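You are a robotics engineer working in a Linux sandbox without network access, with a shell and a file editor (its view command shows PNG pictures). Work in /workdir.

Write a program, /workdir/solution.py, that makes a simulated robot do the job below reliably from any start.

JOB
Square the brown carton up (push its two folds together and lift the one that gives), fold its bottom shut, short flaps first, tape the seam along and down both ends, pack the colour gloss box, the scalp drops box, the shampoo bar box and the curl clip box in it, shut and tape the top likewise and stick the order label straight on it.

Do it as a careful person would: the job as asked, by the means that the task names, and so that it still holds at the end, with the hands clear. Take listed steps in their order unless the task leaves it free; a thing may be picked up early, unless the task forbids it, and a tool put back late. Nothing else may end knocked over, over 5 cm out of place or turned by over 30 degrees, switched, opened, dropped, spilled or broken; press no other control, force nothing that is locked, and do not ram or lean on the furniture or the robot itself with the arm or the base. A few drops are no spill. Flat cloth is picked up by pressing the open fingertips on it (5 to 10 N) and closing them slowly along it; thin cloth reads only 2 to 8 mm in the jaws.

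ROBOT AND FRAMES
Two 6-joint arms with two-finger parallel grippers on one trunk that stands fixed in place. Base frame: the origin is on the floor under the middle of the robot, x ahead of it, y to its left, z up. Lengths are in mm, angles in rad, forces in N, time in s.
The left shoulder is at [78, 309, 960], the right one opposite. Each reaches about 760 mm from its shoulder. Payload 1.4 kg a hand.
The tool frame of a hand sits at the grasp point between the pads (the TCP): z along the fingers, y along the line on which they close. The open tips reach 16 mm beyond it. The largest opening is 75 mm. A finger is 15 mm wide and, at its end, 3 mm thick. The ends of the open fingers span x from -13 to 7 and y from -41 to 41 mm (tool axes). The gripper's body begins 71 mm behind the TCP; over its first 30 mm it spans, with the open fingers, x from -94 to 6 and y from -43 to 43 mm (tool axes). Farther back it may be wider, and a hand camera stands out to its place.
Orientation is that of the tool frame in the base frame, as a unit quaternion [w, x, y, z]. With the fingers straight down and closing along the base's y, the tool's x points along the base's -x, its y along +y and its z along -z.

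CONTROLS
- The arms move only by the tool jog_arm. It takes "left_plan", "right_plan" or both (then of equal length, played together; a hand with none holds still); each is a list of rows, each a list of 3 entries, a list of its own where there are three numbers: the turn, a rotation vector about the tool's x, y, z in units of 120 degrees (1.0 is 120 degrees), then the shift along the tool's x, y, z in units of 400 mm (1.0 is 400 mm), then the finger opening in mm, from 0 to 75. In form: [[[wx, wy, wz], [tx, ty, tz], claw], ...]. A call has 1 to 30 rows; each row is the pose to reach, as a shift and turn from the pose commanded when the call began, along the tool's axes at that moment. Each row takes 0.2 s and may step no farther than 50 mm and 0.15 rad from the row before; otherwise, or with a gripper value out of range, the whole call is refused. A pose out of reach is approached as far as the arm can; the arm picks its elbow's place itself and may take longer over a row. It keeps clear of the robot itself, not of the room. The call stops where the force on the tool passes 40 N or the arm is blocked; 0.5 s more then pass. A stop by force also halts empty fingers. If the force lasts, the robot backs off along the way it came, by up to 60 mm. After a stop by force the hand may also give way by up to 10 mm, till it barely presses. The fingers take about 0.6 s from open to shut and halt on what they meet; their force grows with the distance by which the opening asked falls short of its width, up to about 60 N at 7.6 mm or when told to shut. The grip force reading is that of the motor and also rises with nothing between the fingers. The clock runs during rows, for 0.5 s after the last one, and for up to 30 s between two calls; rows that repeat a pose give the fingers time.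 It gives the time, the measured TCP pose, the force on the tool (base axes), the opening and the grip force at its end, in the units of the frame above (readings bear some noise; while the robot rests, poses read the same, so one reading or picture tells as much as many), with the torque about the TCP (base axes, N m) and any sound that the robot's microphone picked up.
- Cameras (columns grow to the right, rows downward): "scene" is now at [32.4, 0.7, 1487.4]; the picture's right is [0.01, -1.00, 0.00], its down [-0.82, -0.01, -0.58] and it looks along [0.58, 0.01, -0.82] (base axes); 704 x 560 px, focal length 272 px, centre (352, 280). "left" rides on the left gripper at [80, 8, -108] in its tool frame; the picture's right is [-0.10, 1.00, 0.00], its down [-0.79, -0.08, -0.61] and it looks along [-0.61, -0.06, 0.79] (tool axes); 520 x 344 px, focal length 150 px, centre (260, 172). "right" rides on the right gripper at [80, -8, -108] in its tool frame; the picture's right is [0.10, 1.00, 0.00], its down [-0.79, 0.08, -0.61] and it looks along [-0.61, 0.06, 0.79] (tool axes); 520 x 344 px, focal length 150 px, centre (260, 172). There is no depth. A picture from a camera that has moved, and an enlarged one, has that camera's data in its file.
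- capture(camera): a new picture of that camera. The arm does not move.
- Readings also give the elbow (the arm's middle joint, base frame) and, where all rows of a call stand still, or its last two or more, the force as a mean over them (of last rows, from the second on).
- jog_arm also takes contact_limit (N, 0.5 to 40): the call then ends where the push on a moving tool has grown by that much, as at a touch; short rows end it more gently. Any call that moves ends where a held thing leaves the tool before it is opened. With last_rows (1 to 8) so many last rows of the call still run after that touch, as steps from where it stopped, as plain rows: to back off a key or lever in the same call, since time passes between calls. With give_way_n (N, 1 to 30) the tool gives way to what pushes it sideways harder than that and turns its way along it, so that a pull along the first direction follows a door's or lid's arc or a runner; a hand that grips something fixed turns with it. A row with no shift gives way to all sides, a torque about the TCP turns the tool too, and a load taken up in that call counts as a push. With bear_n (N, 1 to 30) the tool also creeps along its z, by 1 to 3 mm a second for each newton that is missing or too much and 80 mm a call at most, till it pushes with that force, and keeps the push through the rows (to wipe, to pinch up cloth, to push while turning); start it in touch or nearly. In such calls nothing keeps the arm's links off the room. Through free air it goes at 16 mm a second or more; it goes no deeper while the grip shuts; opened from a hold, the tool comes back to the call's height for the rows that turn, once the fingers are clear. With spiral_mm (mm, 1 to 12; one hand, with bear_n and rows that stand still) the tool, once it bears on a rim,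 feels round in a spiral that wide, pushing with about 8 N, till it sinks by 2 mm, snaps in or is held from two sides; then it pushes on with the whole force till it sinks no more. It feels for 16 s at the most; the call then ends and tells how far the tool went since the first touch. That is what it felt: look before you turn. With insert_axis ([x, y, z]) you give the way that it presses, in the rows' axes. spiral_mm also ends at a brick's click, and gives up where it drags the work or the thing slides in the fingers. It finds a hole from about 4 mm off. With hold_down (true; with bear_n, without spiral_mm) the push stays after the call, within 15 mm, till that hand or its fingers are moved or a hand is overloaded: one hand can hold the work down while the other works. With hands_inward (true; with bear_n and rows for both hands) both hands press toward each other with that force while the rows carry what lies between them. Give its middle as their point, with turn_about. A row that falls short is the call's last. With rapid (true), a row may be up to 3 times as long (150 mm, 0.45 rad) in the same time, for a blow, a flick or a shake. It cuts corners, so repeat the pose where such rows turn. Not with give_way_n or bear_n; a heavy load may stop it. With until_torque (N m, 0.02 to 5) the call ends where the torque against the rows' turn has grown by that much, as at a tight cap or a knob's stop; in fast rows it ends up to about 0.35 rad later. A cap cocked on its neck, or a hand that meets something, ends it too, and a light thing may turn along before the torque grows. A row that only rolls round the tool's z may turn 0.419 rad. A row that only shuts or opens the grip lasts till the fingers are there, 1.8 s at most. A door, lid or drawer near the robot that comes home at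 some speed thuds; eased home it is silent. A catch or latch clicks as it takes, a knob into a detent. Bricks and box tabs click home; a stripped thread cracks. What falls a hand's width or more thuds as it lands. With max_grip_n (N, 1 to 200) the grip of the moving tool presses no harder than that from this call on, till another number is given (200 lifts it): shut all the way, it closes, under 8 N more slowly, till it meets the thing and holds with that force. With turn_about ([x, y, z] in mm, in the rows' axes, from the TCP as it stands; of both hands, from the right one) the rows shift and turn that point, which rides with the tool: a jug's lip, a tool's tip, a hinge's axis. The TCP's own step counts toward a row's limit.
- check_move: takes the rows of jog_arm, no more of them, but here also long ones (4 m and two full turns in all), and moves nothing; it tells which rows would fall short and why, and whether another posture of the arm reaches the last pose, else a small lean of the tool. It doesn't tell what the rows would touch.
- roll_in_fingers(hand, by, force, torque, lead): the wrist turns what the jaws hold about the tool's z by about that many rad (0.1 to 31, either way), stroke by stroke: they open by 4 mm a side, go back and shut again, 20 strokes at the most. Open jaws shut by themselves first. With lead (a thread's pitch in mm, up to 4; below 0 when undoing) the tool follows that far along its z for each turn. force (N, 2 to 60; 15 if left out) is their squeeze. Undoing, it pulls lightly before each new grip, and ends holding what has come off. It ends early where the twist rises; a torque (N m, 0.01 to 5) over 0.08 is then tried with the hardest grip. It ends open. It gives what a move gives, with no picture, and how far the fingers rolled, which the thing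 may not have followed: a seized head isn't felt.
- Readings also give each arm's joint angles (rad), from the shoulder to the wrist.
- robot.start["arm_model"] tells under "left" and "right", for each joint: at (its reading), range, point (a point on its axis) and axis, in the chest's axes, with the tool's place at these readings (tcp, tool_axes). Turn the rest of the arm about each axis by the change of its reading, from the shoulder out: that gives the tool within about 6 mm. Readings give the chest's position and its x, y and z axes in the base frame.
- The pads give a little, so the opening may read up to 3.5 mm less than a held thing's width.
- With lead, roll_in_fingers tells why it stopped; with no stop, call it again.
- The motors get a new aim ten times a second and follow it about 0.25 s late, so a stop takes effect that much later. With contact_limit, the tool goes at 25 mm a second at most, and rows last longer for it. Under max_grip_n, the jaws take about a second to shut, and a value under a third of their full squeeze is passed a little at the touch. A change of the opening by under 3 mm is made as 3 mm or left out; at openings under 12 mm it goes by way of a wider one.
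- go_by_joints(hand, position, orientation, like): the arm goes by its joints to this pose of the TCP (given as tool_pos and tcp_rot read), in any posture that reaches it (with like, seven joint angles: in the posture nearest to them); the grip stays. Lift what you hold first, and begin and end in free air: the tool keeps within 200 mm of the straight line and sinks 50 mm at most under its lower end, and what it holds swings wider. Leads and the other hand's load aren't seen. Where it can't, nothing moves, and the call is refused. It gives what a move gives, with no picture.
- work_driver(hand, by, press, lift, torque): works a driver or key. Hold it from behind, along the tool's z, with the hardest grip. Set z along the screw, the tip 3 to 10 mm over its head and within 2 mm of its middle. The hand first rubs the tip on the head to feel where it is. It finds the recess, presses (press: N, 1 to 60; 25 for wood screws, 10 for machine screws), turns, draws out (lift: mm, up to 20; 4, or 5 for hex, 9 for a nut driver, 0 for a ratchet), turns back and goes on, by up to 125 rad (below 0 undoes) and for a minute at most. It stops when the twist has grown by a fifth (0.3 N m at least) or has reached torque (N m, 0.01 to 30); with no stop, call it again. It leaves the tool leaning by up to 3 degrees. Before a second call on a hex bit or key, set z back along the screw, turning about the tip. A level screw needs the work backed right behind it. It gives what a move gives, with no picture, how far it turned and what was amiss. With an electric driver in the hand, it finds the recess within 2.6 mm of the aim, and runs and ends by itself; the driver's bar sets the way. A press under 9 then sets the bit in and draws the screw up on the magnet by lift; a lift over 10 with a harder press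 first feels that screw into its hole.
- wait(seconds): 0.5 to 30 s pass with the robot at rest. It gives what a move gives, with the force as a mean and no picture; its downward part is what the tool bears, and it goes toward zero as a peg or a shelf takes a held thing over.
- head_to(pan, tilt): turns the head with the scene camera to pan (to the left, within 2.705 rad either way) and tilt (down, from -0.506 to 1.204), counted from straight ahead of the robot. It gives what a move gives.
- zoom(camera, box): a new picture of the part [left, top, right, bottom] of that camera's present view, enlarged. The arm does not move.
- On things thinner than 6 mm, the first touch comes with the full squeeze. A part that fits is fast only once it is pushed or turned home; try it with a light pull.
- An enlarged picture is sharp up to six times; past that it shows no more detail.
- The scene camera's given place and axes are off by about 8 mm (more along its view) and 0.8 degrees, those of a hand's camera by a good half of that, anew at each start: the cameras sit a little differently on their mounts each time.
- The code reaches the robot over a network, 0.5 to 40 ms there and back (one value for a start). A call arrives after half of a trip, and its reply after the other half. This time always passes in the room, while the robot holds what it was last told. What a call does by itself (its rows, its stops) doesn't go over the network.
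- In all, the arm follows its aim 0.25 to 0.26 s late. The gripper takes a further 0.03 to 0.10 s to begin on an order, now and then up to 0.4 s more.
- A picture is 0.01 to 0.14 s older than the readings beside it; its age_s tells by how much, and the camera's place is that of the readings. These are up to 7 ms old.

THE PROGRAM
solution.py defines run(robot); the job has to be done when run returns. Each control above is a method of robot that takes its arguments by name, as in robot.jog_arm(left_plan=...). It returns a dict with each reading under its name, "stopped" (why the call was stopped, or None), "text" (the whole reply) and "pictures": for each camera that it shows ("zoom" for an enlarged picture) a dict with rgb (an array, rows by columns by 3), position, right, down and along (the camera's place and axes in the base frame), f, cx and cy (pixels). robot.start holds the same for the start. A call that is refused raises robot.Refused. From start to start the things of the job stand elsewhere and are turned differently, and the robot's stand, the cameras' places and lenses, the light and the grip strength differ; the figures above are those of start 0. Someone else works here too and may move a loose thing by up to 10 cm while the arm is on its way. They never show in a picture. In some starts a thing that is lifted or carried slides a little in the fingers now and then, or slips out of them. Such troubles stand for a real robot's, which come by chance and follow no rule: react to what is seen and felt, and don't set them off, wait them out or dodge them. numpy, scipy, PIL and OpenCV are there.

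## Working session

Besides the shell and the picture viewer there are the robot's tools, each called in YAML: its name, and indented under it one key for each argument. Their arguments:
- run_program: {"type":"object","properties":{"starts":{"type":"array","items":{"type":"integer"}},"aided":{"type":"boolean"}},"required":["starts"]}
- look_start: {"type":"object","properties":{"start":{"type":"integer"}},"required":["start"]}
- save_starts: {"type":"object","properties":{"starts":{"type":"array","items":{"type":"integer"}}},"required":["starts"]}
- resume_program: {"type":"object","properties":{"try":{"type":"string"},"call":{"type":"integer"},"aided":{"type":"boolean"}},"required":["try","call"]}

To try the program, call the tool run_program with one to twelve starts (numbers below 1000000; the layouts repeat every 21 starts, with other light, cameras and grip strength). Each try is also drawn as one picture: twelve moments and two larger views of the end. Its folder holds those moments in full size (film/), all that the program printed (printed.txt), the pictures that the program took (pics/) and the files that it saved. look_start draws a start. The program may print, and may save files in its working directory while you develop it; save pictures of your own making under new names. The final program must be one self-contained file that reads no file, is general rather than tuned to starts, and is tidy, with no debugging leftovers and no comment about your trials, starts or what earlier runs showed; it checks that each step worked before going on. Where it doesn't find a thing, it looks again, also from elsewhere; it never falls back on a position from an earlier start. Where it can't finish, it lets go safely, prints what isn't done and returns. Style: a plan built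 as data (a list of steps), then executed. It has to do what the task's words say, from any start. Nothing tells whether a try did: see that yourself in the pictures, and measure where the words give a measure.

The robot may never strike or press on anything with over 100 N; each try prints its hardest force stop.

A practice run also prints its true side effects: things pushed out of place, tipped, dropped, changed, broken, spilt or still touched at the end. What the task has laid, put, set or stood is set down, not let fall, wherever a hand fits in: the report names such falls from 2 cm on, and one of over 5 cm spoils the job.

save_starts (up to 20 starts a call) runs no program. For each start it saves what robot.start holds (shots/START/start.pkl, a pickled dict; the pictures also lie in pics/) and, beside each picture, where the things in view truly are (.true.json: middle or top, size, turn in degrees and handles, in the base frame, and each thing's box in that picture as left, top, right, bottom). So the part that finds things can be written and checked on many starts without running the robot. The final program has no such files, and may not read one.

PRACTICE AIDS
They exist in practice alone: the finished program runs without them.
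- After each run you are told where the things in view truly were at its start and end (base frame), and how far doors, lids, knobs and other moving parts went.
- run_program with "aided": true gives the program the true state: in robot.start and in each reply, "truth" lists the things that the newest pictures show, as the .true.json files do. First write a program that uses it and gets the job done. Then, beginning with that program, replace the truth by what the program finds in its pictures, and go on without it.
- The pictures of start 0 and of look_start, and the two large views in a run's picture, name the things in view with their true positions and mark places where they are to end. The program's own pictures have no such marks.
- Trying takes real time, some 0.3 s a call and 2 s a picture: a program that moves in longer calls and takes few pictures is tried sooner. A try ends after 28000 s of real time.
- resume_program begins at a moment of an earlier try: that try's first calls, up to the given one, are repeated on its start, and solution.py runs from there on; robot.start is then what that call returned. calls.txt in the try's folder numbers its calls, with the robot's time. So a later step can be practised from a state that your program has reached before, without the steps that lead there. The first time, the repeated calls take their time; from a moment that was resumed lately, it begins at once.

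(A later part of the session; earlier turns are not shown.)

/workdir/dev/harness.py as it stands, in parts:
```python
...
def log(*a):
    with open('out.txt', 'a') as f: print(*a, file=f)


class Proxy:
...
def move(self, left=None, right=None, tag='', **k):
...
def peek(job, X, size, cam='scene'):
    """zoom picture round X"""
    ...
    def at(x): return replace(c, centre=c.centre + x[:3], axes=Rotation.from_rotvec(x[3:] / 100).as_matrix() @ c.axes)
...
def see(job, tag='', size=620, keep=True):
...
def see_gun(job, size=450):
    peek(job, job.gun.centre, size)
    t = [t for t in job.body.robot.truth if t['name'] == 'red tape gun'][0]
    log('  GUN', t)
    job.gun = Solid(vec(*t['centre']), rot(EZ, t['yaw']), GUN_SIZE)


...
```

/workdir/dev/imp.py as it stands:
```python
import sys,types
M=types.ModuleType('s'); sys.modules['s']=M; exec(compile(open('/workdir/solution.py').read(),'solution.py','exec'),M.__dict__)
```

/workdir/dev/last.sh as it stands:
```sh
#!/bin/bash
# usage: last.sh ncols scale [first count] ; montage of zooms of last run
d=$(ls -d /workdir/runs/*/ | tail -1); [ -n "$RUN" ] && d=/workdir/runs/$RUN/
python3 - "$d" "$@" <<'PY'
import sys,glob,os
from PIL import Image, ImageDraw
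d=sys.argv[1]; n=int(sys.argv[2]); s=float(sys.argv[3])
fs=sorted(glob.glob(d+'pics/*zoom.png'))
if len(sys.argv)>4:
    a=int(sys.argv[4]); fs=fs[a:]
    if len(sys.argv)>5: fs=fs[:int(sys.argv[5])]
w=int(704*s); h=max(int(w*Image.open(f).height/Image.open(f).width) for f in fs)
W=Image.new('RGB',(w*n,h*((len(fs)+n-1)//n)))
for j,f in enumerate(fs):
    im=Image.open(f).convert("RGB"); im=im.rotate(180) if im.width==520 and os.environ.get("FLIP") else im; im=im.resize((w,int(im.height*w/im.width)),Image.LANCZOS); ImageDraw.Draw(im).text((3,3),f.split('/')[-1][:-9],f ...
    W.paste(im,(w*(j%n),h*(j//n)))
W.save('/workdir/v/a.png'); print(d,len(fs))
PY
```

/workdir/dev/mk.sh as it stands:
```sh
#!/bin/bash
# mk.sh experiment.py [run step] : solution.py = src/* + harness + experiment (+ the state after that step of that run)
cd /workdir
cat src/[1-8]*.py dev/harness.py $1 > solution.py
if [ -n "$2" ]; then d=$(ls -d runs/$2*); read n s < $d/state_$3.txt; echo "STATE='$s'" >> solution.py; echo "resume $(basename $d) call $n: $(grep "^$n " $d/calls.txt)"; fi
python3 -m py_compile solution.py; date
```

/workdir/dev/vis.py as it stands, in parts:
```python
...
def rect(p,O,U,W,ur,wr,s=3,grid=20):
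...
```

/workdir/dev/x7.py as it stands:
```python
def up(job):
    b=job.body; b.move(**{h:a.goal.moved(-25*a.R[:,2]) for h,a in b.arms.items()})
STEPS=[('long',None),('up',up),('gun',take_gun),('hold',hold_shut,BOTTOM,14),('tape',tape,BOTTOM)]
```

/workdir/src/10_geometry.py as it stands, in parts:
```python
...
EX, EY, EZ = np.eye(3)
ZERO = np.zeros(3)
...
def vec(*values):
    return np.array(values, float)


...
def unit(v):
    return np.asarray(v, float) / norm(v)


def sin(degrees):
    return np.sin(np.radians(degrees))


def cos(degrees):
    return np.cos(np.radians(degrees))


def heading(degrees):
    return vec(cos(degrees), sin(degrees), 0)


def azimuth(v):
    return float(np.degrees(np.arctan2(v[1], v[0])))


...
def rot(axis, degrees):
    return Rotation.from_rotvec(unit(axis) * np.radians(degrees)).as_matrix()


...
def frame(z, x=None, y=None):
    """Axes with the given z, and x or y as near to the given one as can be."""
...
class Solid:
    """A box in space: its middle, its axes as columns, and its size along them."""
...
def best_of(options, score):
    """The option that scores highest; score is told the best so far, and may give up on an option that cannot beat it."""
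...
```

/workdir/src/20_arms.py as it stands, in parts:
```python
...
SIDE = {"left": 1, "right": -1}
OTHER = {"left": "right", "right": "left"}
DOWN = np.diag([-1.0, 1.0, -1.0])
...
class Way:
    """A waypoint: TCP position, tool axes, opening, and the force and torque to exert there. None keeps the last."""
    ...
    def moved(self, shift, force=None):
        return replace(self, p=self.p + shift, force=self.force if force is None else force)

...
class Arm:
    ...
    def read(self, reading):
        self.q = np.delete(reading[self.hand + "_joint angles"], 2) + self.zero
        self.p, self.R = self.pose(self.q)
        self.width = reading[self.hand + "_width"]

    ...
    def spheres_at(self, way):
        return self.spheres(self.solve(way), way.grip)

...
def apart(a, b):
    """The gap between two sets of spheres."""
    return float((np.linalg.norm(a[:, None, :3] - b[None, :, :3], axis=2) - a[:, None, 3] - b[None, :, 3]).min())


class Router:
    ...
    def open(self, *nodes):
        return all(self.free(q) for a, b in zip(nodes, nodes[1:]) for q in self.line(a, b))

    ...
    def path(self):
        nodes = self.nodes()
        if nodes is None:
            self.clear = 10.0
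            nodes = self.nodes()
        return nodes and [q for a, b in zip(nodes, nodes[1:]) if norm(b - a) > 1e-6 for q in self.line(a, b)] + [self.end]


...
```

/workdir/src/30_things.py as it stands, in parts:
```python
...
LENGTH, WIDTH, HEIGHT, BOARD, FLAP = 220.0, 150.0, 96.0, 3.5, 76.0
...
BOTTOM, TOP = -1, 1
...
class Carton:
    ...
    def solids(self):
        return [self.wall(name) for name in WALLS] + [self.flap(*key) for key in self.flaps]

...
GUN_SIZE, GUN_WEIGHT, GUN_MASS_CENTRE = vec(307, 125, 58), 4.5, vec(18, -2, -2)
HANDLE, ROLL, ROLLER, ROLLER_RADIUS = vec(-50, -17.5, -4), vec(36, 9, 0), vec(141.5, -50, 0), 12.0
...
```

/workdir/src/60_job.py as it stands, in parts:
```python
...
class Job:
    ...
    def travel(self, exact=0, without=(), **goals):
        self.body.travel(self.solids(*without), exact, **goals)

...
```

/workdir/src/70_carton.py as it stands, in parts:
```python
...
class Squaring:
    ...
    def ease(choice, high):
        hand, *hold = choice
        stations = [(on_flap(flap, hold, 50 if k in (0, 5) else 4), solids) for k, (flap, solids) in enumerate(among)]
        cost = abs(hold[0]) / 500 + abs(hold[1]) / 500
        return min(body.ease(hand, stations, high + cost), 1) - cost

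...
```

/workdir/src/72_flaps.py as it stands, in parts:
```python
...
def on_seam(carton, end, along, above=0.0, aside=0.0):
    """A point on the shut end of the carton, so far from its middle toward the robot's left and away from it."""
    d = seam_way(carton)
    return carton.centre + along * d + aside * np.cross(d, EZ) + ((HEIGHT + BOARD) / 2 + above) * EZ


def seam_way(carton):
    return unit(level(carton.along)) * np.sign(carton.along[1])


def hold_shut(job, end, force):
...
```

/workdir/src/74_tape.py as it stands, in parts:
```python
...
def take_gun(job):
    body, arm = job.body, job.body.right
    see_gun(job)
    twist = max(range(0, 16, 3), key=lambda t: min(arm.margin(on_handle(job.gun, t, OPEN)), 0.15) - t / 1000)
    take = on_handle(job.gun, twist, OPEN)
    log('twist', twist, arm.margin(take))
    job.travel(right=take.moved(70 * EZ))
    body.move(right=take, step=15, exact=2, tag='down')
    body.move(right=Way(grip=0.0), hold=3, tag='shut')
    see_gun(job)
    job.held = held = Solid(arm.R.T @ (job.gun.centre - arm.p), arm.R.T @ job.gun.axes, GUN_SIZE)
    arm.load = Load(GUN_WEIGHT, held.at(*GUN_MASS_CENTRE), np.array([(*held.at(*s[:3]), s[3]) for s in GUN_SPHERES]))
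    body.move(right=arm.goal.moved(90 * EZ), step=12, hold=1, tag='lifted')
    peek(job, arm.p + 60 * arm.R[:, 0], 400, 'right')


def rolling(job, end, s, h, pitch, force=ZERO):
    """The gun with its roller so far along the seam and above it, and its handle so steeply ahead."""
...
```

View /workdir/v/a.png

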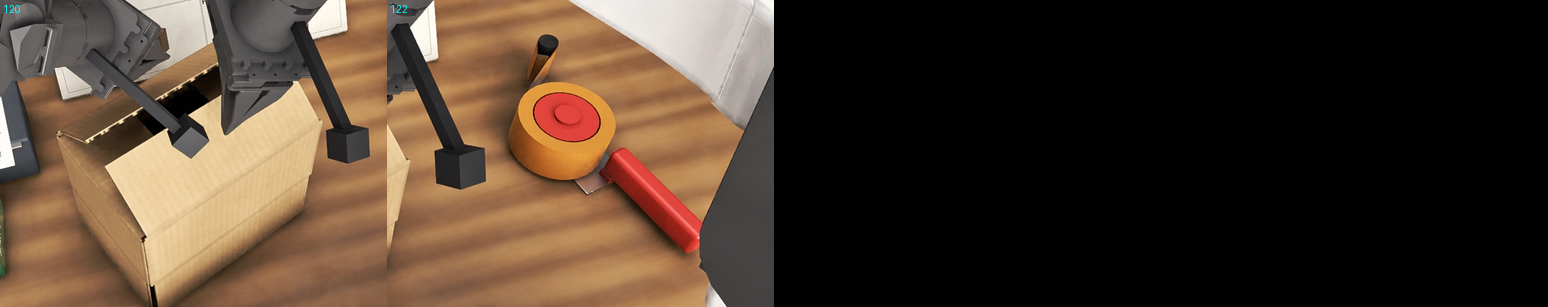

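```bash
cd /workdir && python3 - <<'E'
s=open('src/74_tape.py').read()
s=s.replace('''    see_gun(job)
    twist''','''    twist''').replace('''    see_gun(job)
    job.held''','''    axes = rot(EZ, azimuth(-arm.R[:, 1]) - 90)
    grasped = job.gun.at(*HANDLE)
    grasped = grasped + axes[:, 1] * (axes[:, 1] @ (arm.p - grasped))
    job.gun = Solid(grasped - axes @ HANDLE, axes, GUN_SIZE)
    peek(job, job.gun.centre, 450); log(job.gun.centre, job.gun.yaw, [t for t in job.body.robot.truth if 'gun' in t['name']]) if job.body.robot.truth else 0
    job.held''')
open('src/74_tape.py','w').write(s)
E
dev/mk.sh dev/x7.py 041 long && python3 dev/fake.py | grep -v "tip="
```

```text
resume 041_start12 call 96: 96 174.7 s zoom
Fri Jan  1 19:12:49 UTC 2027
== up done #97 t=0.9 cpu=0.0
twist 15 0.1878113060171922
[ 455.7 -524.9  769. ] 25.0 []
== gun done #102 t=14.0 cpu=0.2
aim left 1.04 [0.2, -0.54, -0.82] [-0.28, 0.77, -0.57]
== hold done #104 t=22.8 cpu=0.2
    []
    []
    []
    []
    []
== tape done #111 t=44.1 cpu=0.4
```

resume_program:
  try: "041_start12"
  call: 96
  aided: true

```text
start 12: the program ran to its end; ended at 224 s after 36 calls; force stops 0; side effects: po carton back bottom is still touched; po carton front bottom is still touched; po gun is still touched; picture: runs/043_start12/film.png
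truly, at the start (base frame, mm): brown carton middle [440.0, -145.0, 742.0], turned -90.0 degrees; colour gloss box middle [359.0, 245.0, 758.0], turned 14.0 degrees; brown carton inside top [398.0, -145.0, 818.0], turned -90.0 degrees; scalp drops box middle [491.0, 96.0, 758.0], turned 84.0 degrees; shampoo bar box middle [310.0, 81.0, 755.0], turned -53.0 degrees; curl clip box middle [533.0, 201.0, 752.0], turned -28.0 degrees; order label middle [590.0, 80.0, 815.0], turned -90.0 degrees; brown carton left bottom flap middle [358.0, -110.0, 748.0], turned to 0.0 degrees (shut 90.0, open 0.0); brown carton front bottom flap middle [354.0, -145.0, 742.0], turned to 0.0 degrees (shut 90.0, open 0.0); brown carton left wall middle [440.0, -110.0, 748.0], turned to 2.0 degrees (shut 90.0, open 0.0); brown carton back bottom flap middle [354.0, -295.0, 751.0], turned to 0.0 degrees (shut 90.0, open 0.0); brown carton left top flap middle [522.0, -110.0, 748.0], turned to 0.0 degrees (shut 90.0, open 0.0); brown carton front top flap middle [526.0, -145.0, 742.0], turned to 0.0 degrees (shut 90.0, open 0.0); brown carton back wall middle [440.0, -295.0, 751.0], turned to 178.0 degrees (shut 90.0, open 0.0); brown carton back top flap middle [526.0, -295.0, 751.0], turned to 0.0 degrees (shut 90.0, open 0.0); label feeder middle [616.0, 80.0, 777.0], turned -90.0 degrees
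truly, at the end (base frame, mm): brown carton middle [377.0, -170.0, 864.0], turned -70.0 degrees; colour gloss box middle [359.0, 245.0, 758.0], turned 14.0 degrees; brown carton inside top [449.0, -144.0, 906.0], turned -70.0 degrees; scalp drops box middle [491.0, 96.0, 758.0], turned 84.0 degrees; shampoo bar box middle [310.0, 81.0, 755.0], turned -53.0 degrees; curl clip box middle [533.0, 201.0, 752.0], turned -28.0 degrees; order label middle [590.0, 80.0, 815.0], turned -90.0 degrees; brown carton left bottom flap middle [423.0, -76.0, 908.0], turned to 90.0 degrees (shut 90.0, open 0.0); brown carton left wall middle [411.0, -40.0, 864.0], turned to 89.3 degrees (shut 90.0, open 0.0); red tape gun middle [463.0, -201.0, 1073.0], turned -54.0 degrees; brown carton front bottom flap middle [413.0, -157.0, 912.0], turned to 90.3 degrees (shut 90.0, open 0.0); brown carton back bottom flap middle [486.0, -132.0, 912.0], turned to 90.3 degrees (shut 90.0, open 0.0); brown carton back wall middle [522.0, -119.0, 864.0], turned to 90.7 degrees (shut 90.0, open 0.0); brown carton left top flap middle [411.0, -40.0, 782.0], turned to -0.0 degrees (shut 90.0, open 0.0); brown carton right bottom flap middle [475.0, -214.0, 908.0], turned to 90.1 degrees (shut 90.0, open 0.0); brown carton front top flap middle [377.0, -170.0, 778.0], turned to 0.7 degrees (shut 90.0, open 0.0)
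truly, parts that move: brown carton left bottom flap turns from 90 (shut) to 0 (open) degrees: 0 at the start, 0 to 90.1 on the way, 90 at the end; brown carton front bottom flap turns from 90 (shut) to 0 (open) degrees: 0 at the start, 0 to 90.3 on the way, 90.3 at the end; brown carton left wall turns from 90 (shut) to 0 (open) degrees: 2 at the start, 2 to 89.3 on the way, 89.3 at the end; brown carton back bottom flap turns from 90 (shut) to 0 (open) degrees: 0 at the start, 0 to 90.3 on the way, 90.3 at the end; brown carton left top flap turns from 90 (shut) to 0 (open) degrees: 0 at the start, 0 to 0 on the way, -0 at the end; brown carton front top flap turns from 90 (shut) to 0 (open) degrees: 0 at the start, -0.9 to 0.7 on the way, 0.7 at the end; brown carton back wall turns from 90 (shut) to 0 (open) degrees: 178 at the start, 90.7 to 178 on the way, 90.7 at the end; brown carton back top flap turns from 90 (shut) to 0 (open) degrees: 0 at the start, 0 to 0 on the way, 0 at the end
```

```bash
cd /workdir && cat $(ls -d runs/*/ | tail -1)out.txt; FLIP=1 dev/last.sh 4 0.55 -12
```

```text
== up done #97 t=175.8 cpu=0.0
twist 15 0.1878113060171922
  down #100 t=185.5 r tip=[ 422.6 -558.9  750.1] e=[-0.1  0.7  0.1] re=[0.1 0.2 0.1] w=74.5
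  shut #101 t=186.8 r tip=[ 425.5 -562.   750.1] e=[ 2.5 -2.2  0.1] re=[-0.5 -0.5 -0.6] w=21.8
[ 457.4 -528.1  769. ] 24.440828062924098 [{'name': 'red tape gun', 'centre': [459.0, -527.0, 769.0], 'size': [307.0, 125.0, 58.0], 'yaw': 24.0, 'tilt': 0, 'foot_top_z': [740.0, 799.0], 'handles': [[381.0, -580.0, 769.0]]}]
  lifted #103 t=189.5 r tip=[ 424.8 -557.2  838.3] e=[ 1.9  2.4 -1.7] re=[ 0.2 -0.3  0.2] w=21.8
== gun done #105 t=189.5 cpu=0.3
aim left 1.04 [0.2, -0.54, -0.82] [-0.28, 0.77, -0.57]
  shut #108 t=199.8 l tip=[425.2 -79.2 915. ] e=[-3.8  3.9  0.5] re=[ 1.1  0.  -0.1] w=40.0
  SEE held #109 c=[ 449.5 -144.7  864. ] psi=110.1 up=[ 0. -0.] ang=89.3 bb=90 fb=90 ft=1 lb=90 lt=-0 rb=90 err=0.4
== hold done #109 t=199.8 cpu=0.3
  near #113 t=213.5 r tip=[ 524.1 -290.4 1044.8] e=[ 1.3 -0.6  0.4] re=[ 0.1 -0.4 -0.2] w=21.8
  SEE s=-113.5 #116 c=[ 449.5 -144.7  864. ] psi=110.1 up=[ 0. -0.] ang=89.3 bb=90 fb=90 ft=1 lb=90 lt=-0 rb=90 err=0.4
    [{'name': 'red tape gun', 'centre': [504.0, -317.0, 995.0], 'size': [307.0, 125.0, 58.0], 'yaw': -36.0, 'tilt': 91, 'foot_top_z': [839.0, 1151.0], 'handles': [[495.0, -299.0, 1088.0]]}]
  press #117 t=215.2 r tip=[ 519.3 -281.1 1044.3] e=[ 0.  -0.7  0. ] re=[ 0.4  0.1 -0.4] w=21.8
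  SEE s=-113.5 #120 c=[ 449.5 -144.8  864. ] psi=110.1 up=[0. 0.] ang=89.3 bb=90 fb=90 lb=90 lt=-0 rb=90 err=0.3
    [{'name': 'red tape gun', 'centre': [499.0, -310.0, 993.0], 'size': [307.0, 125.0, 58.0], 'yaw': -51.0, 'tilt': 90, 'foot_top_z': [838.0, 1148.0], 'handles': [[492.0, -292.0, 1086.0]]}]
  up #121 t=217.7 r tip=[ 520.6 -277.4 1095.7] e=[1.2 2.7 6. ] re=[ 0.3 -1.2  0.7] w=21.8
  SEE s=-113.5 #124 c=[ 449.5 -144.7  864. ] psi=110.1 up=[ 0. -0.] ang=89.3 bb=90 fb=90 ft=1 lb=90 lt=-0 rb=90 err=0.4
    [{'name': 'red tape gun', 'centre': [501.0, -308.0, 1044.0], 'size': [307.0, 125.0, 58.0], 'yaw': -29.0, 'tilt': 92, 'foot_top_z': [887.0, 1200.0], 'handles': [[491.0, -290.0, 1137.0]]}]
  round #125 t=220.2 r tip=[ 515.1 -272.1 1111.9] e=[-0.1 -3.   0.6] re=[-0.4 -0.4 -0.3] w=21.8
  SEE s=-113.5 #128 c=[ 449.5 -144.7  864. ] psi=110.1 up=[ 0. -0.] ang=89.3 bb=90 fb=90 ft=1 lb=90 lt=-0 rb=90 err=0.4
    [{'name': 'red tape gun', 'centre': [495.0, -302.0, 1063.0], 'size': [307.0, 125.0, 58.0], 'yaw': -48.0, 'tilt': 91, 'foot_top_z': [906.0, 1219.0], 'handles': [[487.0, -282.0, 1155.0]]}]
  along #129 t=223.8 r tip=[ 480.1 -168.7 1121.4] e=[-0.9  6.4  7.8] re=[ 1.9 -1.2  1.1] w=21.8
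  SEE s=-60 #132 c=[ 449.5 -144.7  864. ] psi=110.1 up=[ 0. -0.] ang=89.3 bb=90 fb=90 ft=1 lb=90 lt=-0 rb=90 err=0.4
    [{'name': 'red tape gun', 'centre': [463.0, -201.0, 1073.0], 'size': [307.0, 125.0, 58.0], 'yaw': -54.0, 'tilt': 92, 'foot_top_z': [911.0, 1236.0], 'handles': [[449.0, -173.0, 1163.0]]}]
== tape done #132 t=223.8 cpu=0.8
/workdir/runs/043_start12/ 12
```

View /workdir/v/a.png

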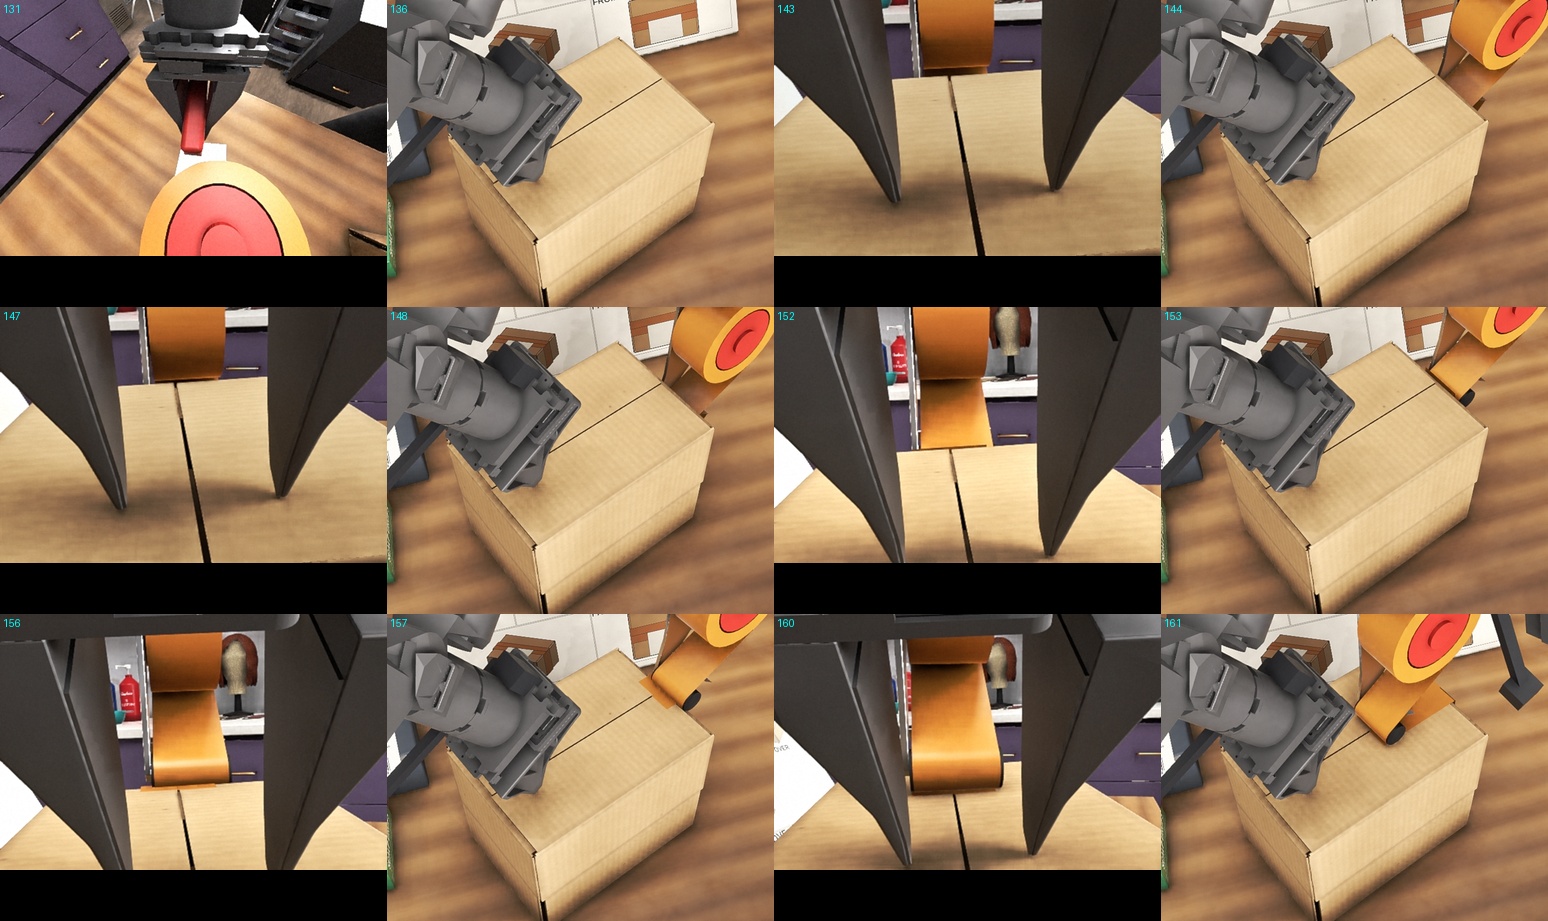

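```bash
cd /workdir
cat > dev/x8.py <<'E'
def rest(job, end=BOTTOM):
    body, d = job.body, seam_way(job.carton)
    half = LENGTH / 2 + BOARD
    def look(s, h):
        see(job, f's={s}', 420, keep=False)
        log('   ', [(t['centre'],t['tilt'],t['foot_top_z']) for t in job.body.robot.truth if 'tape' in t['name']])
    body.move(right=rolling(job, end, -40, 12, 80, - 3 * EZ), step=8, hold=1, tag='light')
    g=body.left.goal
    body.move(left=[g.moved(0*EZ,ZERO), g.moved(50*EZ,ZERO)],step=15)
    look(-40,0)
    job.travel(left=Way(vec(330,330,1000),DOWN))
    body.move(right=rolling(job, end, 30, 12, 65, 1.5 * d - 8 * EZ), step=8, hold=1, tag='along')
    look(30,0)
    body.move(right=rolling(job, end, half-8, 12, 45, 1.5 * d - 8 * EZ), step=8, turn=2, hold=1, tag='along')
    look(half,0)
    body.move(right=[rolling(job, end, half + 12 * sin(a), 12 * cos(a), 42, -3 * cos(a) * EZ - 0.5*sin(a)*d) for a in (0, 30, 60, 90)], step=5, hold=1, tag='round')
    look(half,0)
    body.move(right=rolling(job, end, half+10, -55, 42, -0.5*d), step=6, hold=1, tag='down')
    look(half,-55)
    body.move(right=rolling(job, end, half+10, -55, 62, -0.5*d), step=6, turn=3, hold=1, tag='cut')
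    look(half,-55)
    body.move(right=rolling(job, end, half+70, -45, 62), step=6, turn=3, hold=1, tag='away')
    look(half,-55)
STEPS=[('tape',None),('rest',rest)]
E
dev/mk.sh dev/x8.py 043 tape && python3 dev/fake.py | grep -v "tip="
```

```text
resume 043_start12 call 132: 132 223.9 s zoom
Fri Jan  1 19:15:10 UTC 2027
    []
    []
    []
    []
    []
    []
    []
== rest done #141 t=26.5 cpu=0.1
```

resume_program:
  try: "043_start12"
  call: 132
  aided: true

```text
start 12: the program ran to its end; ended at 252 s after 16 calls; force stops 0; side effects: po gun is still touched; picture: runs/044_start12/film.png
truly, at the start (base frame, mm): brown carton middle [440.0, -145.0, 742.0], turned -90.0 degrees; colour gloss box middle [359.0, 245.0, 758.0], turned 14.0 degrees; brown carton inside top [398.0, -145.0, 818.0], turned -90.0 degrees; scalp drops box middle [491.0, 96.0, 758.0], turned 84.0 degrees; shampoo bar box middle [310.0, 81.0, 755.0], turned -53.0 degrees; curl clip box middle [533.0, 201.0, 752.0], turned -28.0 degrees; order label middle [590.0, 80.0, 815.0], turned -90.0 degrees; brown carton left bottom flap middle [358.0, -110.0, 748.0], turned to 0.0 degrees (shut 90.0, open 0.0); brown carton front bottom flap middle [354.0, -145.0, 742.0], turned to 0.0 degrees (shut 90.0, open 0.0); brown carton left wall middle [440.0, -110.0, 748.0], turned to 2.0 degrees (shut 90.0, open 0.0); brown carton back bottom flap middle [354.0, -295.0, 751.0], turned to 0.0 degrees (shut 90.0, open 0.0); brown carton left top flap middle [522.0, -110.0, 748.0], turned to 0.0 degrees (shut 90.0, open 0.0); brown carton front top flap middle [526.0, -145.0, 742.0], turned to 0.0 degrees (shut 90.0, open 0.0); brown carton back wall middle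 [440.0, -295.0, 751.0], turned to 178.0 degrees (shut 90.0, open 0.0); brown carton back top flap middle [526.0, -295.0, 751.0], turned to 0.0 degrees (shut 90.0, open 0.0); label feeder middle [616.0, 80.0, 777.0], turned -90.0 degrees
truly, at the end (base frame, mm): brown carton middle [403.0, -247.0, 864.0], turned -66.0 degrees; colour gloss box middle [359.0, 245.0, 758.0], turned 14.0 degrees; brown carton inside top [473.0, -216.0, 906.0], turned -66.0 degrees; scalp drops box middle [491.0, 96.0, 758.0], turned 84.0 degrees; shampoo bar box middle [310.0, 81.0, 755.0], turned -53.0 degrees; curl clip box middle [533.0, 201.0, 752.0], turned -28.0 degrees; order label middle [590.0, 80.0, 815.0], turned -90.0 degrees; red tape gun middle [366.0, 41.0, 1014.0], turned -81.0 degrees; brown carton left wall middle [429.0, -114.0, 864.0], turned to 89.3 degrees (shut 90.0, open 0.0); brown carton left bottom flap middle [444.0, -149.0, 908.0], turned to 90.0 degrees (shut 90.0, open 0.0); brown carton left top flap middle [429.0, -115.0, 782.0], turned to 1.2 degrees (shut 90.0, open 0.0); brown carton back bottom flap middle [509.0, -202.0, 912.0], turned to 90.3 degrees (shut 90.0, open 0.0); brown carton front bottom flap middle [438.0, -231.0, 912.0], turned to 90.3 degrees (shut 90.0, open 0.0); label feeder middle [616.0, 80.0, 777.0], turned -90.0 degrees; brown carton back wall middle [544.0, -186.0, 864.0], turned to 90.7 degrees (shut 90.0, open 0.0); brown carton right bottom flap middle [504.0, -284.0, 908.0], turned to 90.0 degrees (shut 90.0, open 0.0)
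truly, parts that move: brown carton left bottom flap turns from 90 (shut) to 0 (open) degrees: 0 at the start, 0 to 90.1 on the way, 90 at the end; brown carton front bottom flap turns from 90 (shut) to 0 (open) degrees: 0 at the start, 0 to 90.3 on the way, 90.3 at the end; brown carton left wall turns from 90 (shut) to 0 (open) degrees: 2 at the start, 2 to 89.3 on the way, 89.3 at the end; brown carton back bottom flap turns from 90 (shut) to 0 (open) degrees: 0 at the start, 0 to 90.3 on the way, 90.3 at the end; brown carton left top flap turns from 90 (shut) to 0 (open) degrees: 0 at the start, 0 to 1.2 on the way, 1.2 at the end; brown carton front top flap turns from 90 (shut) to 0 (open) degrees: 0 at the start, -0.9 to 0.8 on the way, -0.7 at the end; brown carton back wall turns from 90 (shut) to 0 (open) degrees: 178 at the start, 90.7 to 178 on the way, 90.7 at the end; brown carton back top flap turns from 90 (shut) to 0 (open) degrees: 0 at the start, 0 to 0 on the way, 0 at the end
```

```bash
cd /workdir && cat $(ls -d runs/*/ | tail -1)out.txt; FLIP=1 dev/last.sh 4 0.55 -7
```

```text
  light #133 t=225.1 r tip=[ 481.6 -172.5 1120.1] e=[0.6 2.8 6.5] re=[ 1.6 -1.2  0.5] w=21.8
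  SEE s=-40 #135 c=[ 449.5 -144.8  864. ] psi=110.1 up=[0. 0.] ang=89.3 bb=90 fb=90 lb=90 lt=-0 rb=90 err=0.3
    [([464.0, -202.0, 1073.0], 92, [911.0, 1236.0])]
  along #137 t=235.1 r tip=[ 440.9  -55.1 1114.8] e=[0.7 8.7 7.7] re=[ 2.5 -0.9  1.2] w=21.8
  SEE s=30 #138 c=[ 449.5 -144.7  864. ] psi=110.1 up=[ 0. -0.] ang=89.3 bb=90 fb=90 ft=1 lb=90 lt=-0 rb=90 err=0.4
    [([428.0, -97.0, 1076.0], 92, [909.0, 1242.0])]
  along #139 t=239.5 r tip=[ 393.2   66.4 1086. ] e=[-0.8  4.1  6.7] re=[ 1.2 -0.4  1. ] w=21.8
  SEE s=113.5 #140 c=[ 448.5 -142.4  866. ] psi=110.1 up=[-0.2  1. ] ang=89.3 bb=90 fb=90 ft=1 lb=90 lt=-0 rb=90 err=0.5
    [([384.0, 14.0, 1061.0], 91, [908.0, 1215.0])]
  round #141 t=242.4 r tip=[ 384.6   82.3 1069.6] e=[ 0.1 -5.5  8. ] re=[-0.3 -1.2 -1.4] w=21.8
  SEE s=113.5 #142 c=[ 451.5 -151.5  864. ] psi=110.7 up=[-0.  0.] ang=89.3 bb=90 fb=90 lb=90 lt=-0 rb=90 err=0.4
    [([375.0, 31.0, 1046.0], 91, [898.0, 1194.0])]
  down #143 t=245.2 r tip=[ 385.3   86.7 1050.3] e=[ 0.1  0.3 43.1] re=[-2.3 -3.5  1. ] w=21.8
  SEE s=113.5 #144 c=[ 454.9 -154.9  864. ] psi=110.7 up=[ 0. -0.] ang=89.3 bb=90 fb=90 lb=90 lt=-0 rb=90 err=0.6
    [([374.0, 36.0, 1032.0], 90, [889.0, 1176.0])]
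  cut #145 t=248.5 r tip=[ 408.4   28.3 1094.6] e=[ 3.1 -3.9 55.8] re=[ 0.8 -6.8 -0.8] w=21.8
  SEE s=113.5 #146 c=[ 455.5 -154.5  864. ] psi=110.7 up=[0. 0.] ang=89.3 bb=90 fb=90 ft=-1 lb=90 lt=-0 rb=90 err=0.4
    [([393.0, -15.0, 1059.0], 91, [894.0, 1223.0])]
  away #147 t=251.5 r tip=[ 384.2   85.8 1051.2] e=[-0.1 -2.7  4.1] re=[ 0.2 -0.6 -0.6] w=21.8
  SEE s=113.5 #148 c=[ 473.8 -216.4  864. ] psi=113.8 up=[-0. -0.] ang=89.3 bb=90 fb=90 lb=90 lt=1 rb=90 err=0.7
    [([366.0, 41.0, 1014.0], 85, [847.0, 1181.0])]
== rest done #148 t=251.5 cpu=0.6
/workdir/runs/044_start12/ 7
```

View /workdir/v/a.png

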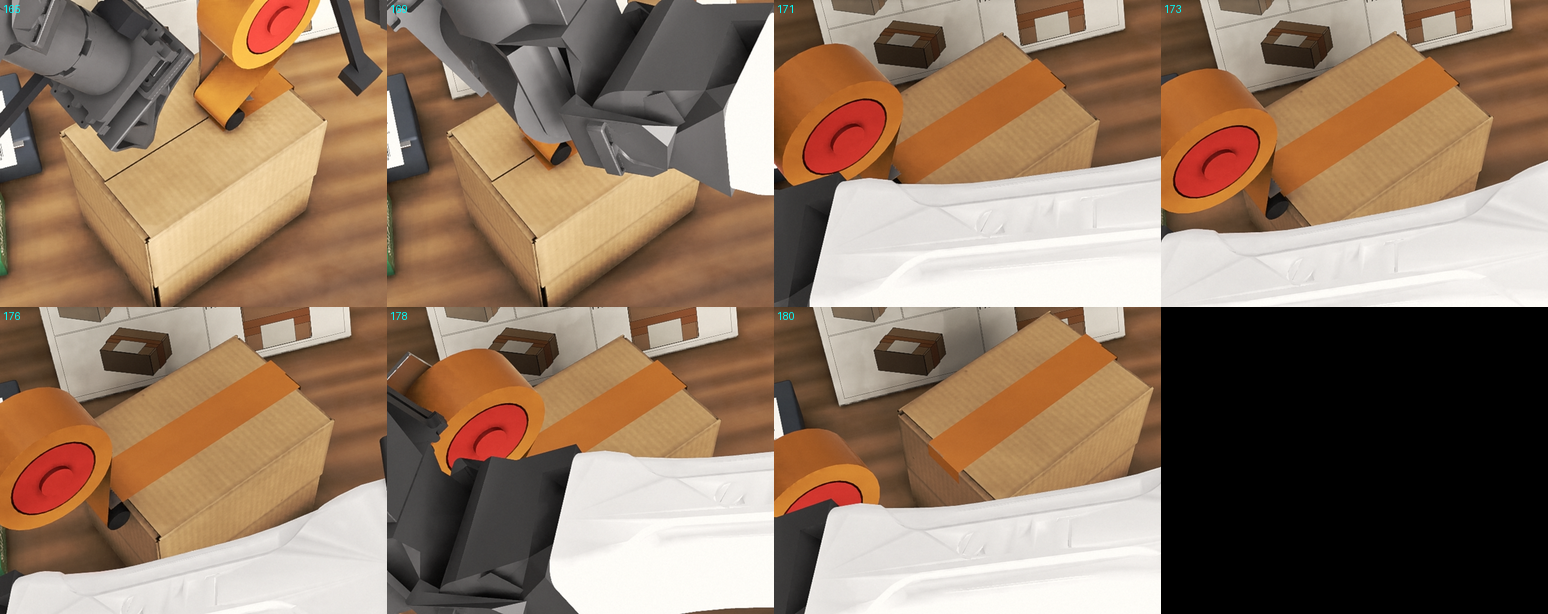

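```bash
cd /workdir
cat dev/vis.py | head -40; cat > v/g1.py <<'E'
exec(open('dev/imp.py').read())
from s import *
import json
from PIL import Image
def load(f):
    d=json.load(open(f+'.json')); return np.array(Image.open(f+'.png').convert('RGB')),d
out=[]
for f,c,yaw in (('runs/042_start12/pics/122_zoom',(464,-536,769),10),):
    im,d=load(f); print(d)
E
python3 v/g1.py; cat runs/005_start11/pics/011_zoom.json; grep -o "red tape gun[^}]*}" -r shots/11/pics/*.true.json | head -2
```

```text
import numpy as np, json, cv2, sys
from PIL import Image
def load(f):
    f=f[:-4] if f.endswith('.png') else f
    p=json.load(open(f+'.json')); p={k:(np.array(v) if isinstance(v,list) else v) for k,v in p.items()}
    p['rgb']=np.array(Image.open(f+'.png').convert('RGB')); return p
def projs(p,P):
    d=P-p['position']; z=d@p['along']
    return p['cx']+p['f']*(d@p['right'])/z, p['cy']+p['f']*(d@p['down'])/z
def rect(p,O,U,W,ur,wr,s=3,grid=20):
    u=np.arange(ur[0],ur[1],1/s); w=np.arange(wr[1],wr[0],-1/s)
    P=np.array(O,float)+u[None,:,None]*np.array(U,float)+w[:,None,None]*np.array(W,float)
    a,b=projs(p,P)
    im=cv2.remap(p['rgb'],(a-0.5).astype(np.float32),(b-0.5).astype(np.float32),cv2.INTER_LINEAR)
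    if grid:
        o=im.copy()
        for g in range(int(np.ceil(ur[0]/grid))*grid,ur[1],grid):
            x=int((g-ur[0])*s); cv2.line(o,(x,0),(x,im.shape[0]),(0,255,255),1); cv2.putText(im,str(g),(x+1,10),0,0.35,(255,255,0),1); cv2.putText(o,str(g),(x+1,10),0,0.35,(255,255,0),1)
        for g in range(int(np.ceil(wr[0]/grid))*grid,wr[1],grid):
            y=int((wr[1]-g)*s); cv2.line(o,(0,y),(im.shape[1],y),(0,255,255),1); cv2.putText(im,str(g),(0,y-2),0,0.35,(255,255,0),1); cv2.putText(o,str(g),(0,y-2),0,0.35,(255,255,0),1)
        im=cv2.addWeighted(im,0.7,o,0.3,0)
    return im
def back(p,u,v,z):
    d=p['along']+p['right']*(u-p['cx'])/p['f']+p['down']*(v-p['cy'])/p['f']
    return p['position']+d*(z-p['position'][2])/d[2]
{'position': [29.1, -23.3, 1487.8], 'right': [-0.2961, -0.9552, 0.0], 'down': [-0.7768, 0.2408, -0.5818], 'along': [0.5557, -0.1723, -0.8133], 'f': 1431.1, 'cx': -209.6, 'cy': 349.2, 'age_s': 0.046}
{"position": [333.3, -575.9, 1006.1], "right": [-0.1034, 0.9946, 0.0077], "down": [0.7937, 0.0779, 0.6034], "along": [0.5996, 0.0685, -0.7975], "f": 1122.2, "cx": 323.6, "cy": -29.9, "age_s": 0.051}shots/11/pics/000_left.true.json:red tape gun", "centre": [464.0, -586.0, 769.0], "size": [307.0, 125.0, 58.0], "yaw": 10.0, "tilt": 0, "foot_top_z": [740.0, 798.0], "handles": [[375.0, -619.0, 769.0]], "box": [0, 184, 23, 222]}
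shots/11/pics/000_right.true.json:red tape gun", "centre": [464.0, -586.0, 769.0], "size": [307.0, 125.0, 58.0], "yaw": 10.0, "tilt": 0, "foot_top_z": [740.0, 798.0], "handles": [[375.0, -619.0, 769.0]], "box": [23, 59, 145, 193]}
```

```bash
cd /workdir && python3 - <<'E'
from PIL import Image
a=Image.open('runs/043_start12/pics/161_zoom.png').crop((330,60,600,290)).resize((810,690),Image.LANCZOS)
b=Image.open('runs/044_start12/pics/176_zoom.png').crop((80,240,350,470)).resize((810,690),Image.LANCZOS)
W=Image.new('RGB',(1620,690)); W.paste(a,(0,0)); W.paste(b,(810,0)); W.save('v/a.png')
E
```

```text
(no output)
```

View /workdir/v/a.png

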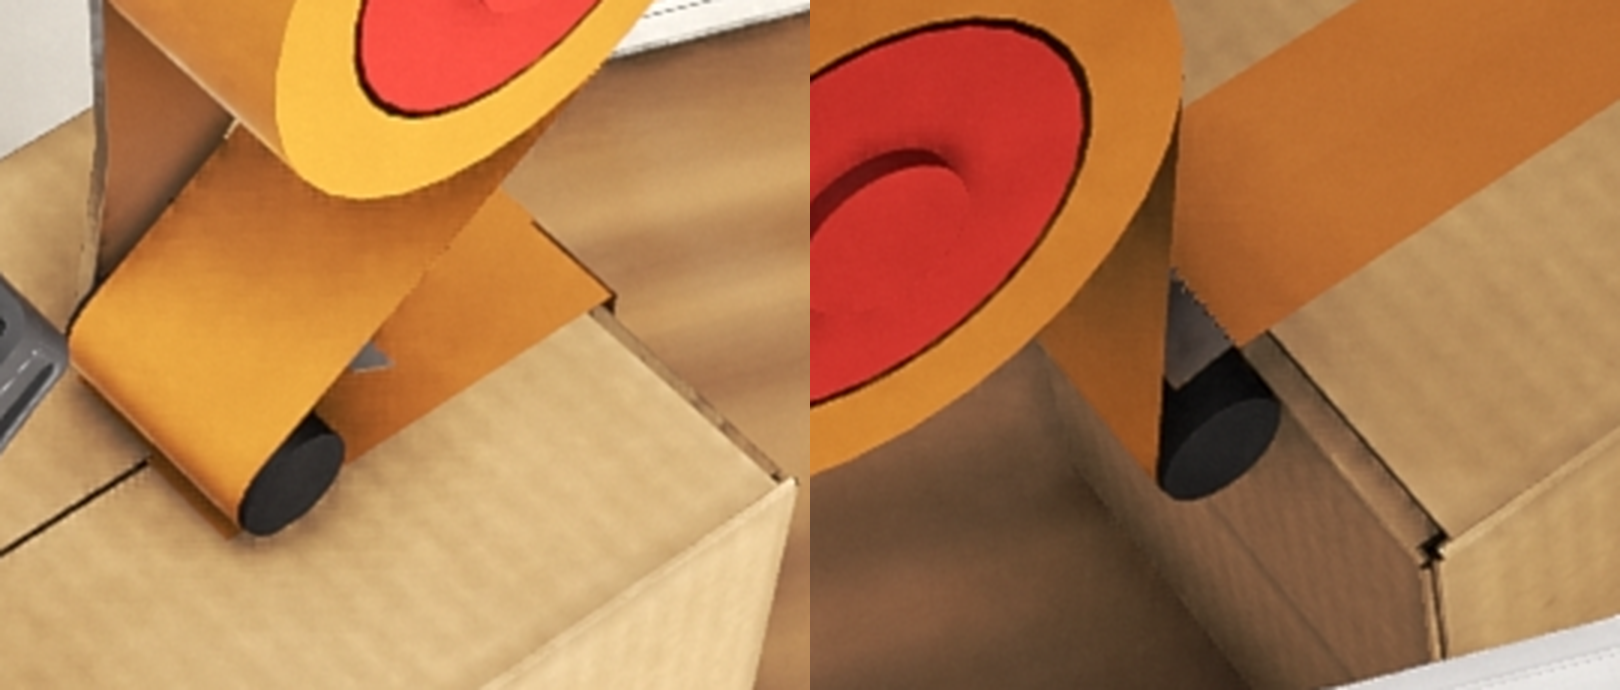

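```bash
cd /workdir && cat > v/g1.py <<'E'
import sys; sys.path.insert(0,'dev')
from vis import *
a=np.radians(10); U=np.array([np.cos(a),np.sin(a),0]); W=np.array([-U[1],U[0],0])
ims=[]
for f,c in (('runs/042_start12/pics/122_zoom',(464,-536)),('runs/005_start11/pics/007_zoom',(464,-586)),('runs/005_start11/pics/011_zoom',(464,-586)),('runs/005_start11/pics/017_zoom',(464,-586))):
    ims.append(rect(load(f),(*c,794),U,W,(90,180),(-90,10),s=5,grid=10))
Image.fromarray(np.hstack(ims)).save('v/a.png')
E
python3 v/g1.py
```

```text
(no output)
```

View /workdir/v/a.png

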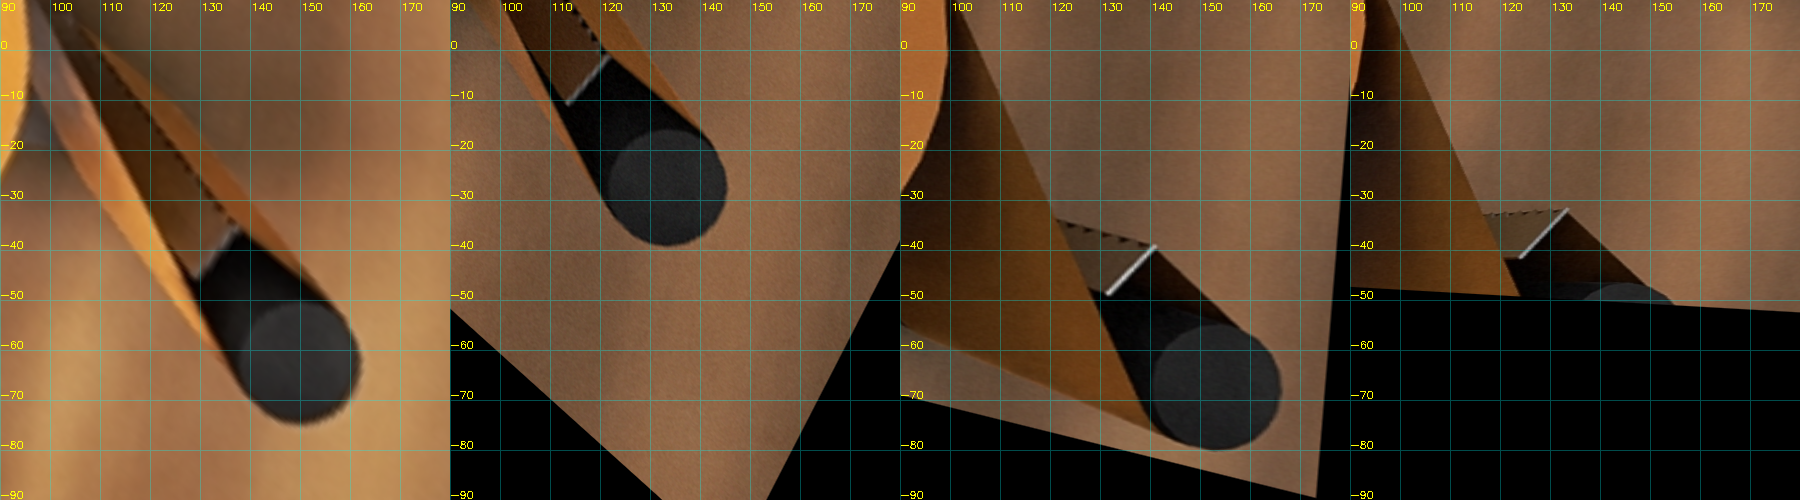

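```bash
cd /workdir && cat >> dev/harness.py <<'E'


def gaze(job, hand, target, toward, distance=300, size=None, within=25, avoid=()):
    arm = job.body.arms[hand]; solids = job.solids()
    others = [job.body.arms[OTHER[hand]].spheres_at(w) for w in [job.body.arms[OTHER[hand]].goal, *avoid]]
    def way(R): return Way(target - distance * R[:, 2] - R @ vec(80, 8 * SIDE[hand], -108), R, arm.goal.grip, ZERO, ZERO)
    base = frame(toward, x=np.cross(toward, vec(.3, .2, .9)))
    opts = [base @ rot(heading(a), l) @ rot(EZ, r) for l in (0, within / 2, within) for a in range(0, 360, 45 if l else 360) for r in range(0, 360, 30)]
    def score(R, high):
        e = min(1, job.body.ease(hand, [(way(R), solids)], high))
        return (e if e <= high else min(e, *(apart(arm.spheres_at(way(R)), o) / 50 for o in others))) - (1 - R[:, 2] @ unit(toward))
    R, e = best_of(opts, score); log('gaze', round(e, 2), R[:, 2].round(2).tolist())
    job.travel(**{hand: way(R)})
    if size: peek(job, target, size, hand)
E
cat > dev/x8.py <<'E'
half = LENGTH / 2 + BOARD
def top(job, end=BOTTOM):
    body, d = job.body, seam_way(job.carton)
    g=body.left.goal
    body.move(left=[g.moved(0*EZ,ZERO), g.moved(50*EZ,ZERO)],step=15)
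    gaze(job,'left',on_seam(job.carton,end,half,-30), unit(-0.6*d-np.cross(d,EZ)*0.5-0.3*EZ), 330, avoid=[rolling(job,end,half+15,h,p) for h in (12,-55) for p in (20,45)])
    body.move(right=rolling(job, end, half-20, 12, 35, 1.5 * d - 6 * EZ), step=10, turn=2, hold=1, tag='along')
def rest(job, end=BOTTOM):
    body, d = job.body, seam_way(job.carton)
    def look(s, h):
        peek(job, on_seam(job.carton,end,half,-35), 220, 'left')
        r=body.right; log('   roller', (r.p+r.R@job.held.at(*ROLLER)-on_seam(job.carton,end,0))@np.column_stack([d,np.cross(d,EZ),EZ]))
        see(job, f's={s}', 420, keep=False)
    body.move(right=rolling(job, end, half-5, 12, 30, -3 * EZ), step=6, hold=1, tag='along')
    look(half,0)
    body.move(right=[rolling(job, end, half+5, 15, 30),rolling(job, end, half+22, 10, 30),rolling(job, end, half+22, -18, 25)], step=6, exact=1, tag='round')
    look(half,0)
    for h,s in ((-18,6),(-38,3),(-58,0),(-78,-3)):
        body.move(right=rolling(job, end, half+s, h, 25), step=4, hold=1, tag='down')
        look(half,h)
    body.move(right=rolling(job, end, half+60, -45, 35), step=6, turn=3, hold=1, tag='away')
    look(half,-55)
STEPS=[('tape',None),('top',top),('rest',rest)]
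E
dev/mk.sh dev/x8.py 043 tape && python3 dev/fake.py | grep -v "tip="
```

```text
resume 043_start12 call 132: 132 223.9 s zoom
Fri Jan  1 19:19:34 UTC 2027
gaze 0.53 [-0.05, -0.74, -0.67]
== top done #136 t=16.2 cpu=0.1
   roller [108.5   0.   12. ]
   roller [135.5  -0.  -18. ]
   roller [119.5  -0.  -18. ]
   roller [116.5  -0.  -38. ]
   roller [113.5  -0.  -58. ]
   roller [110.5  -0.  -78. ]
   roller [173.5  -0.  -45. ]
== rest done #143 t=31.9 cpu=0.0
```

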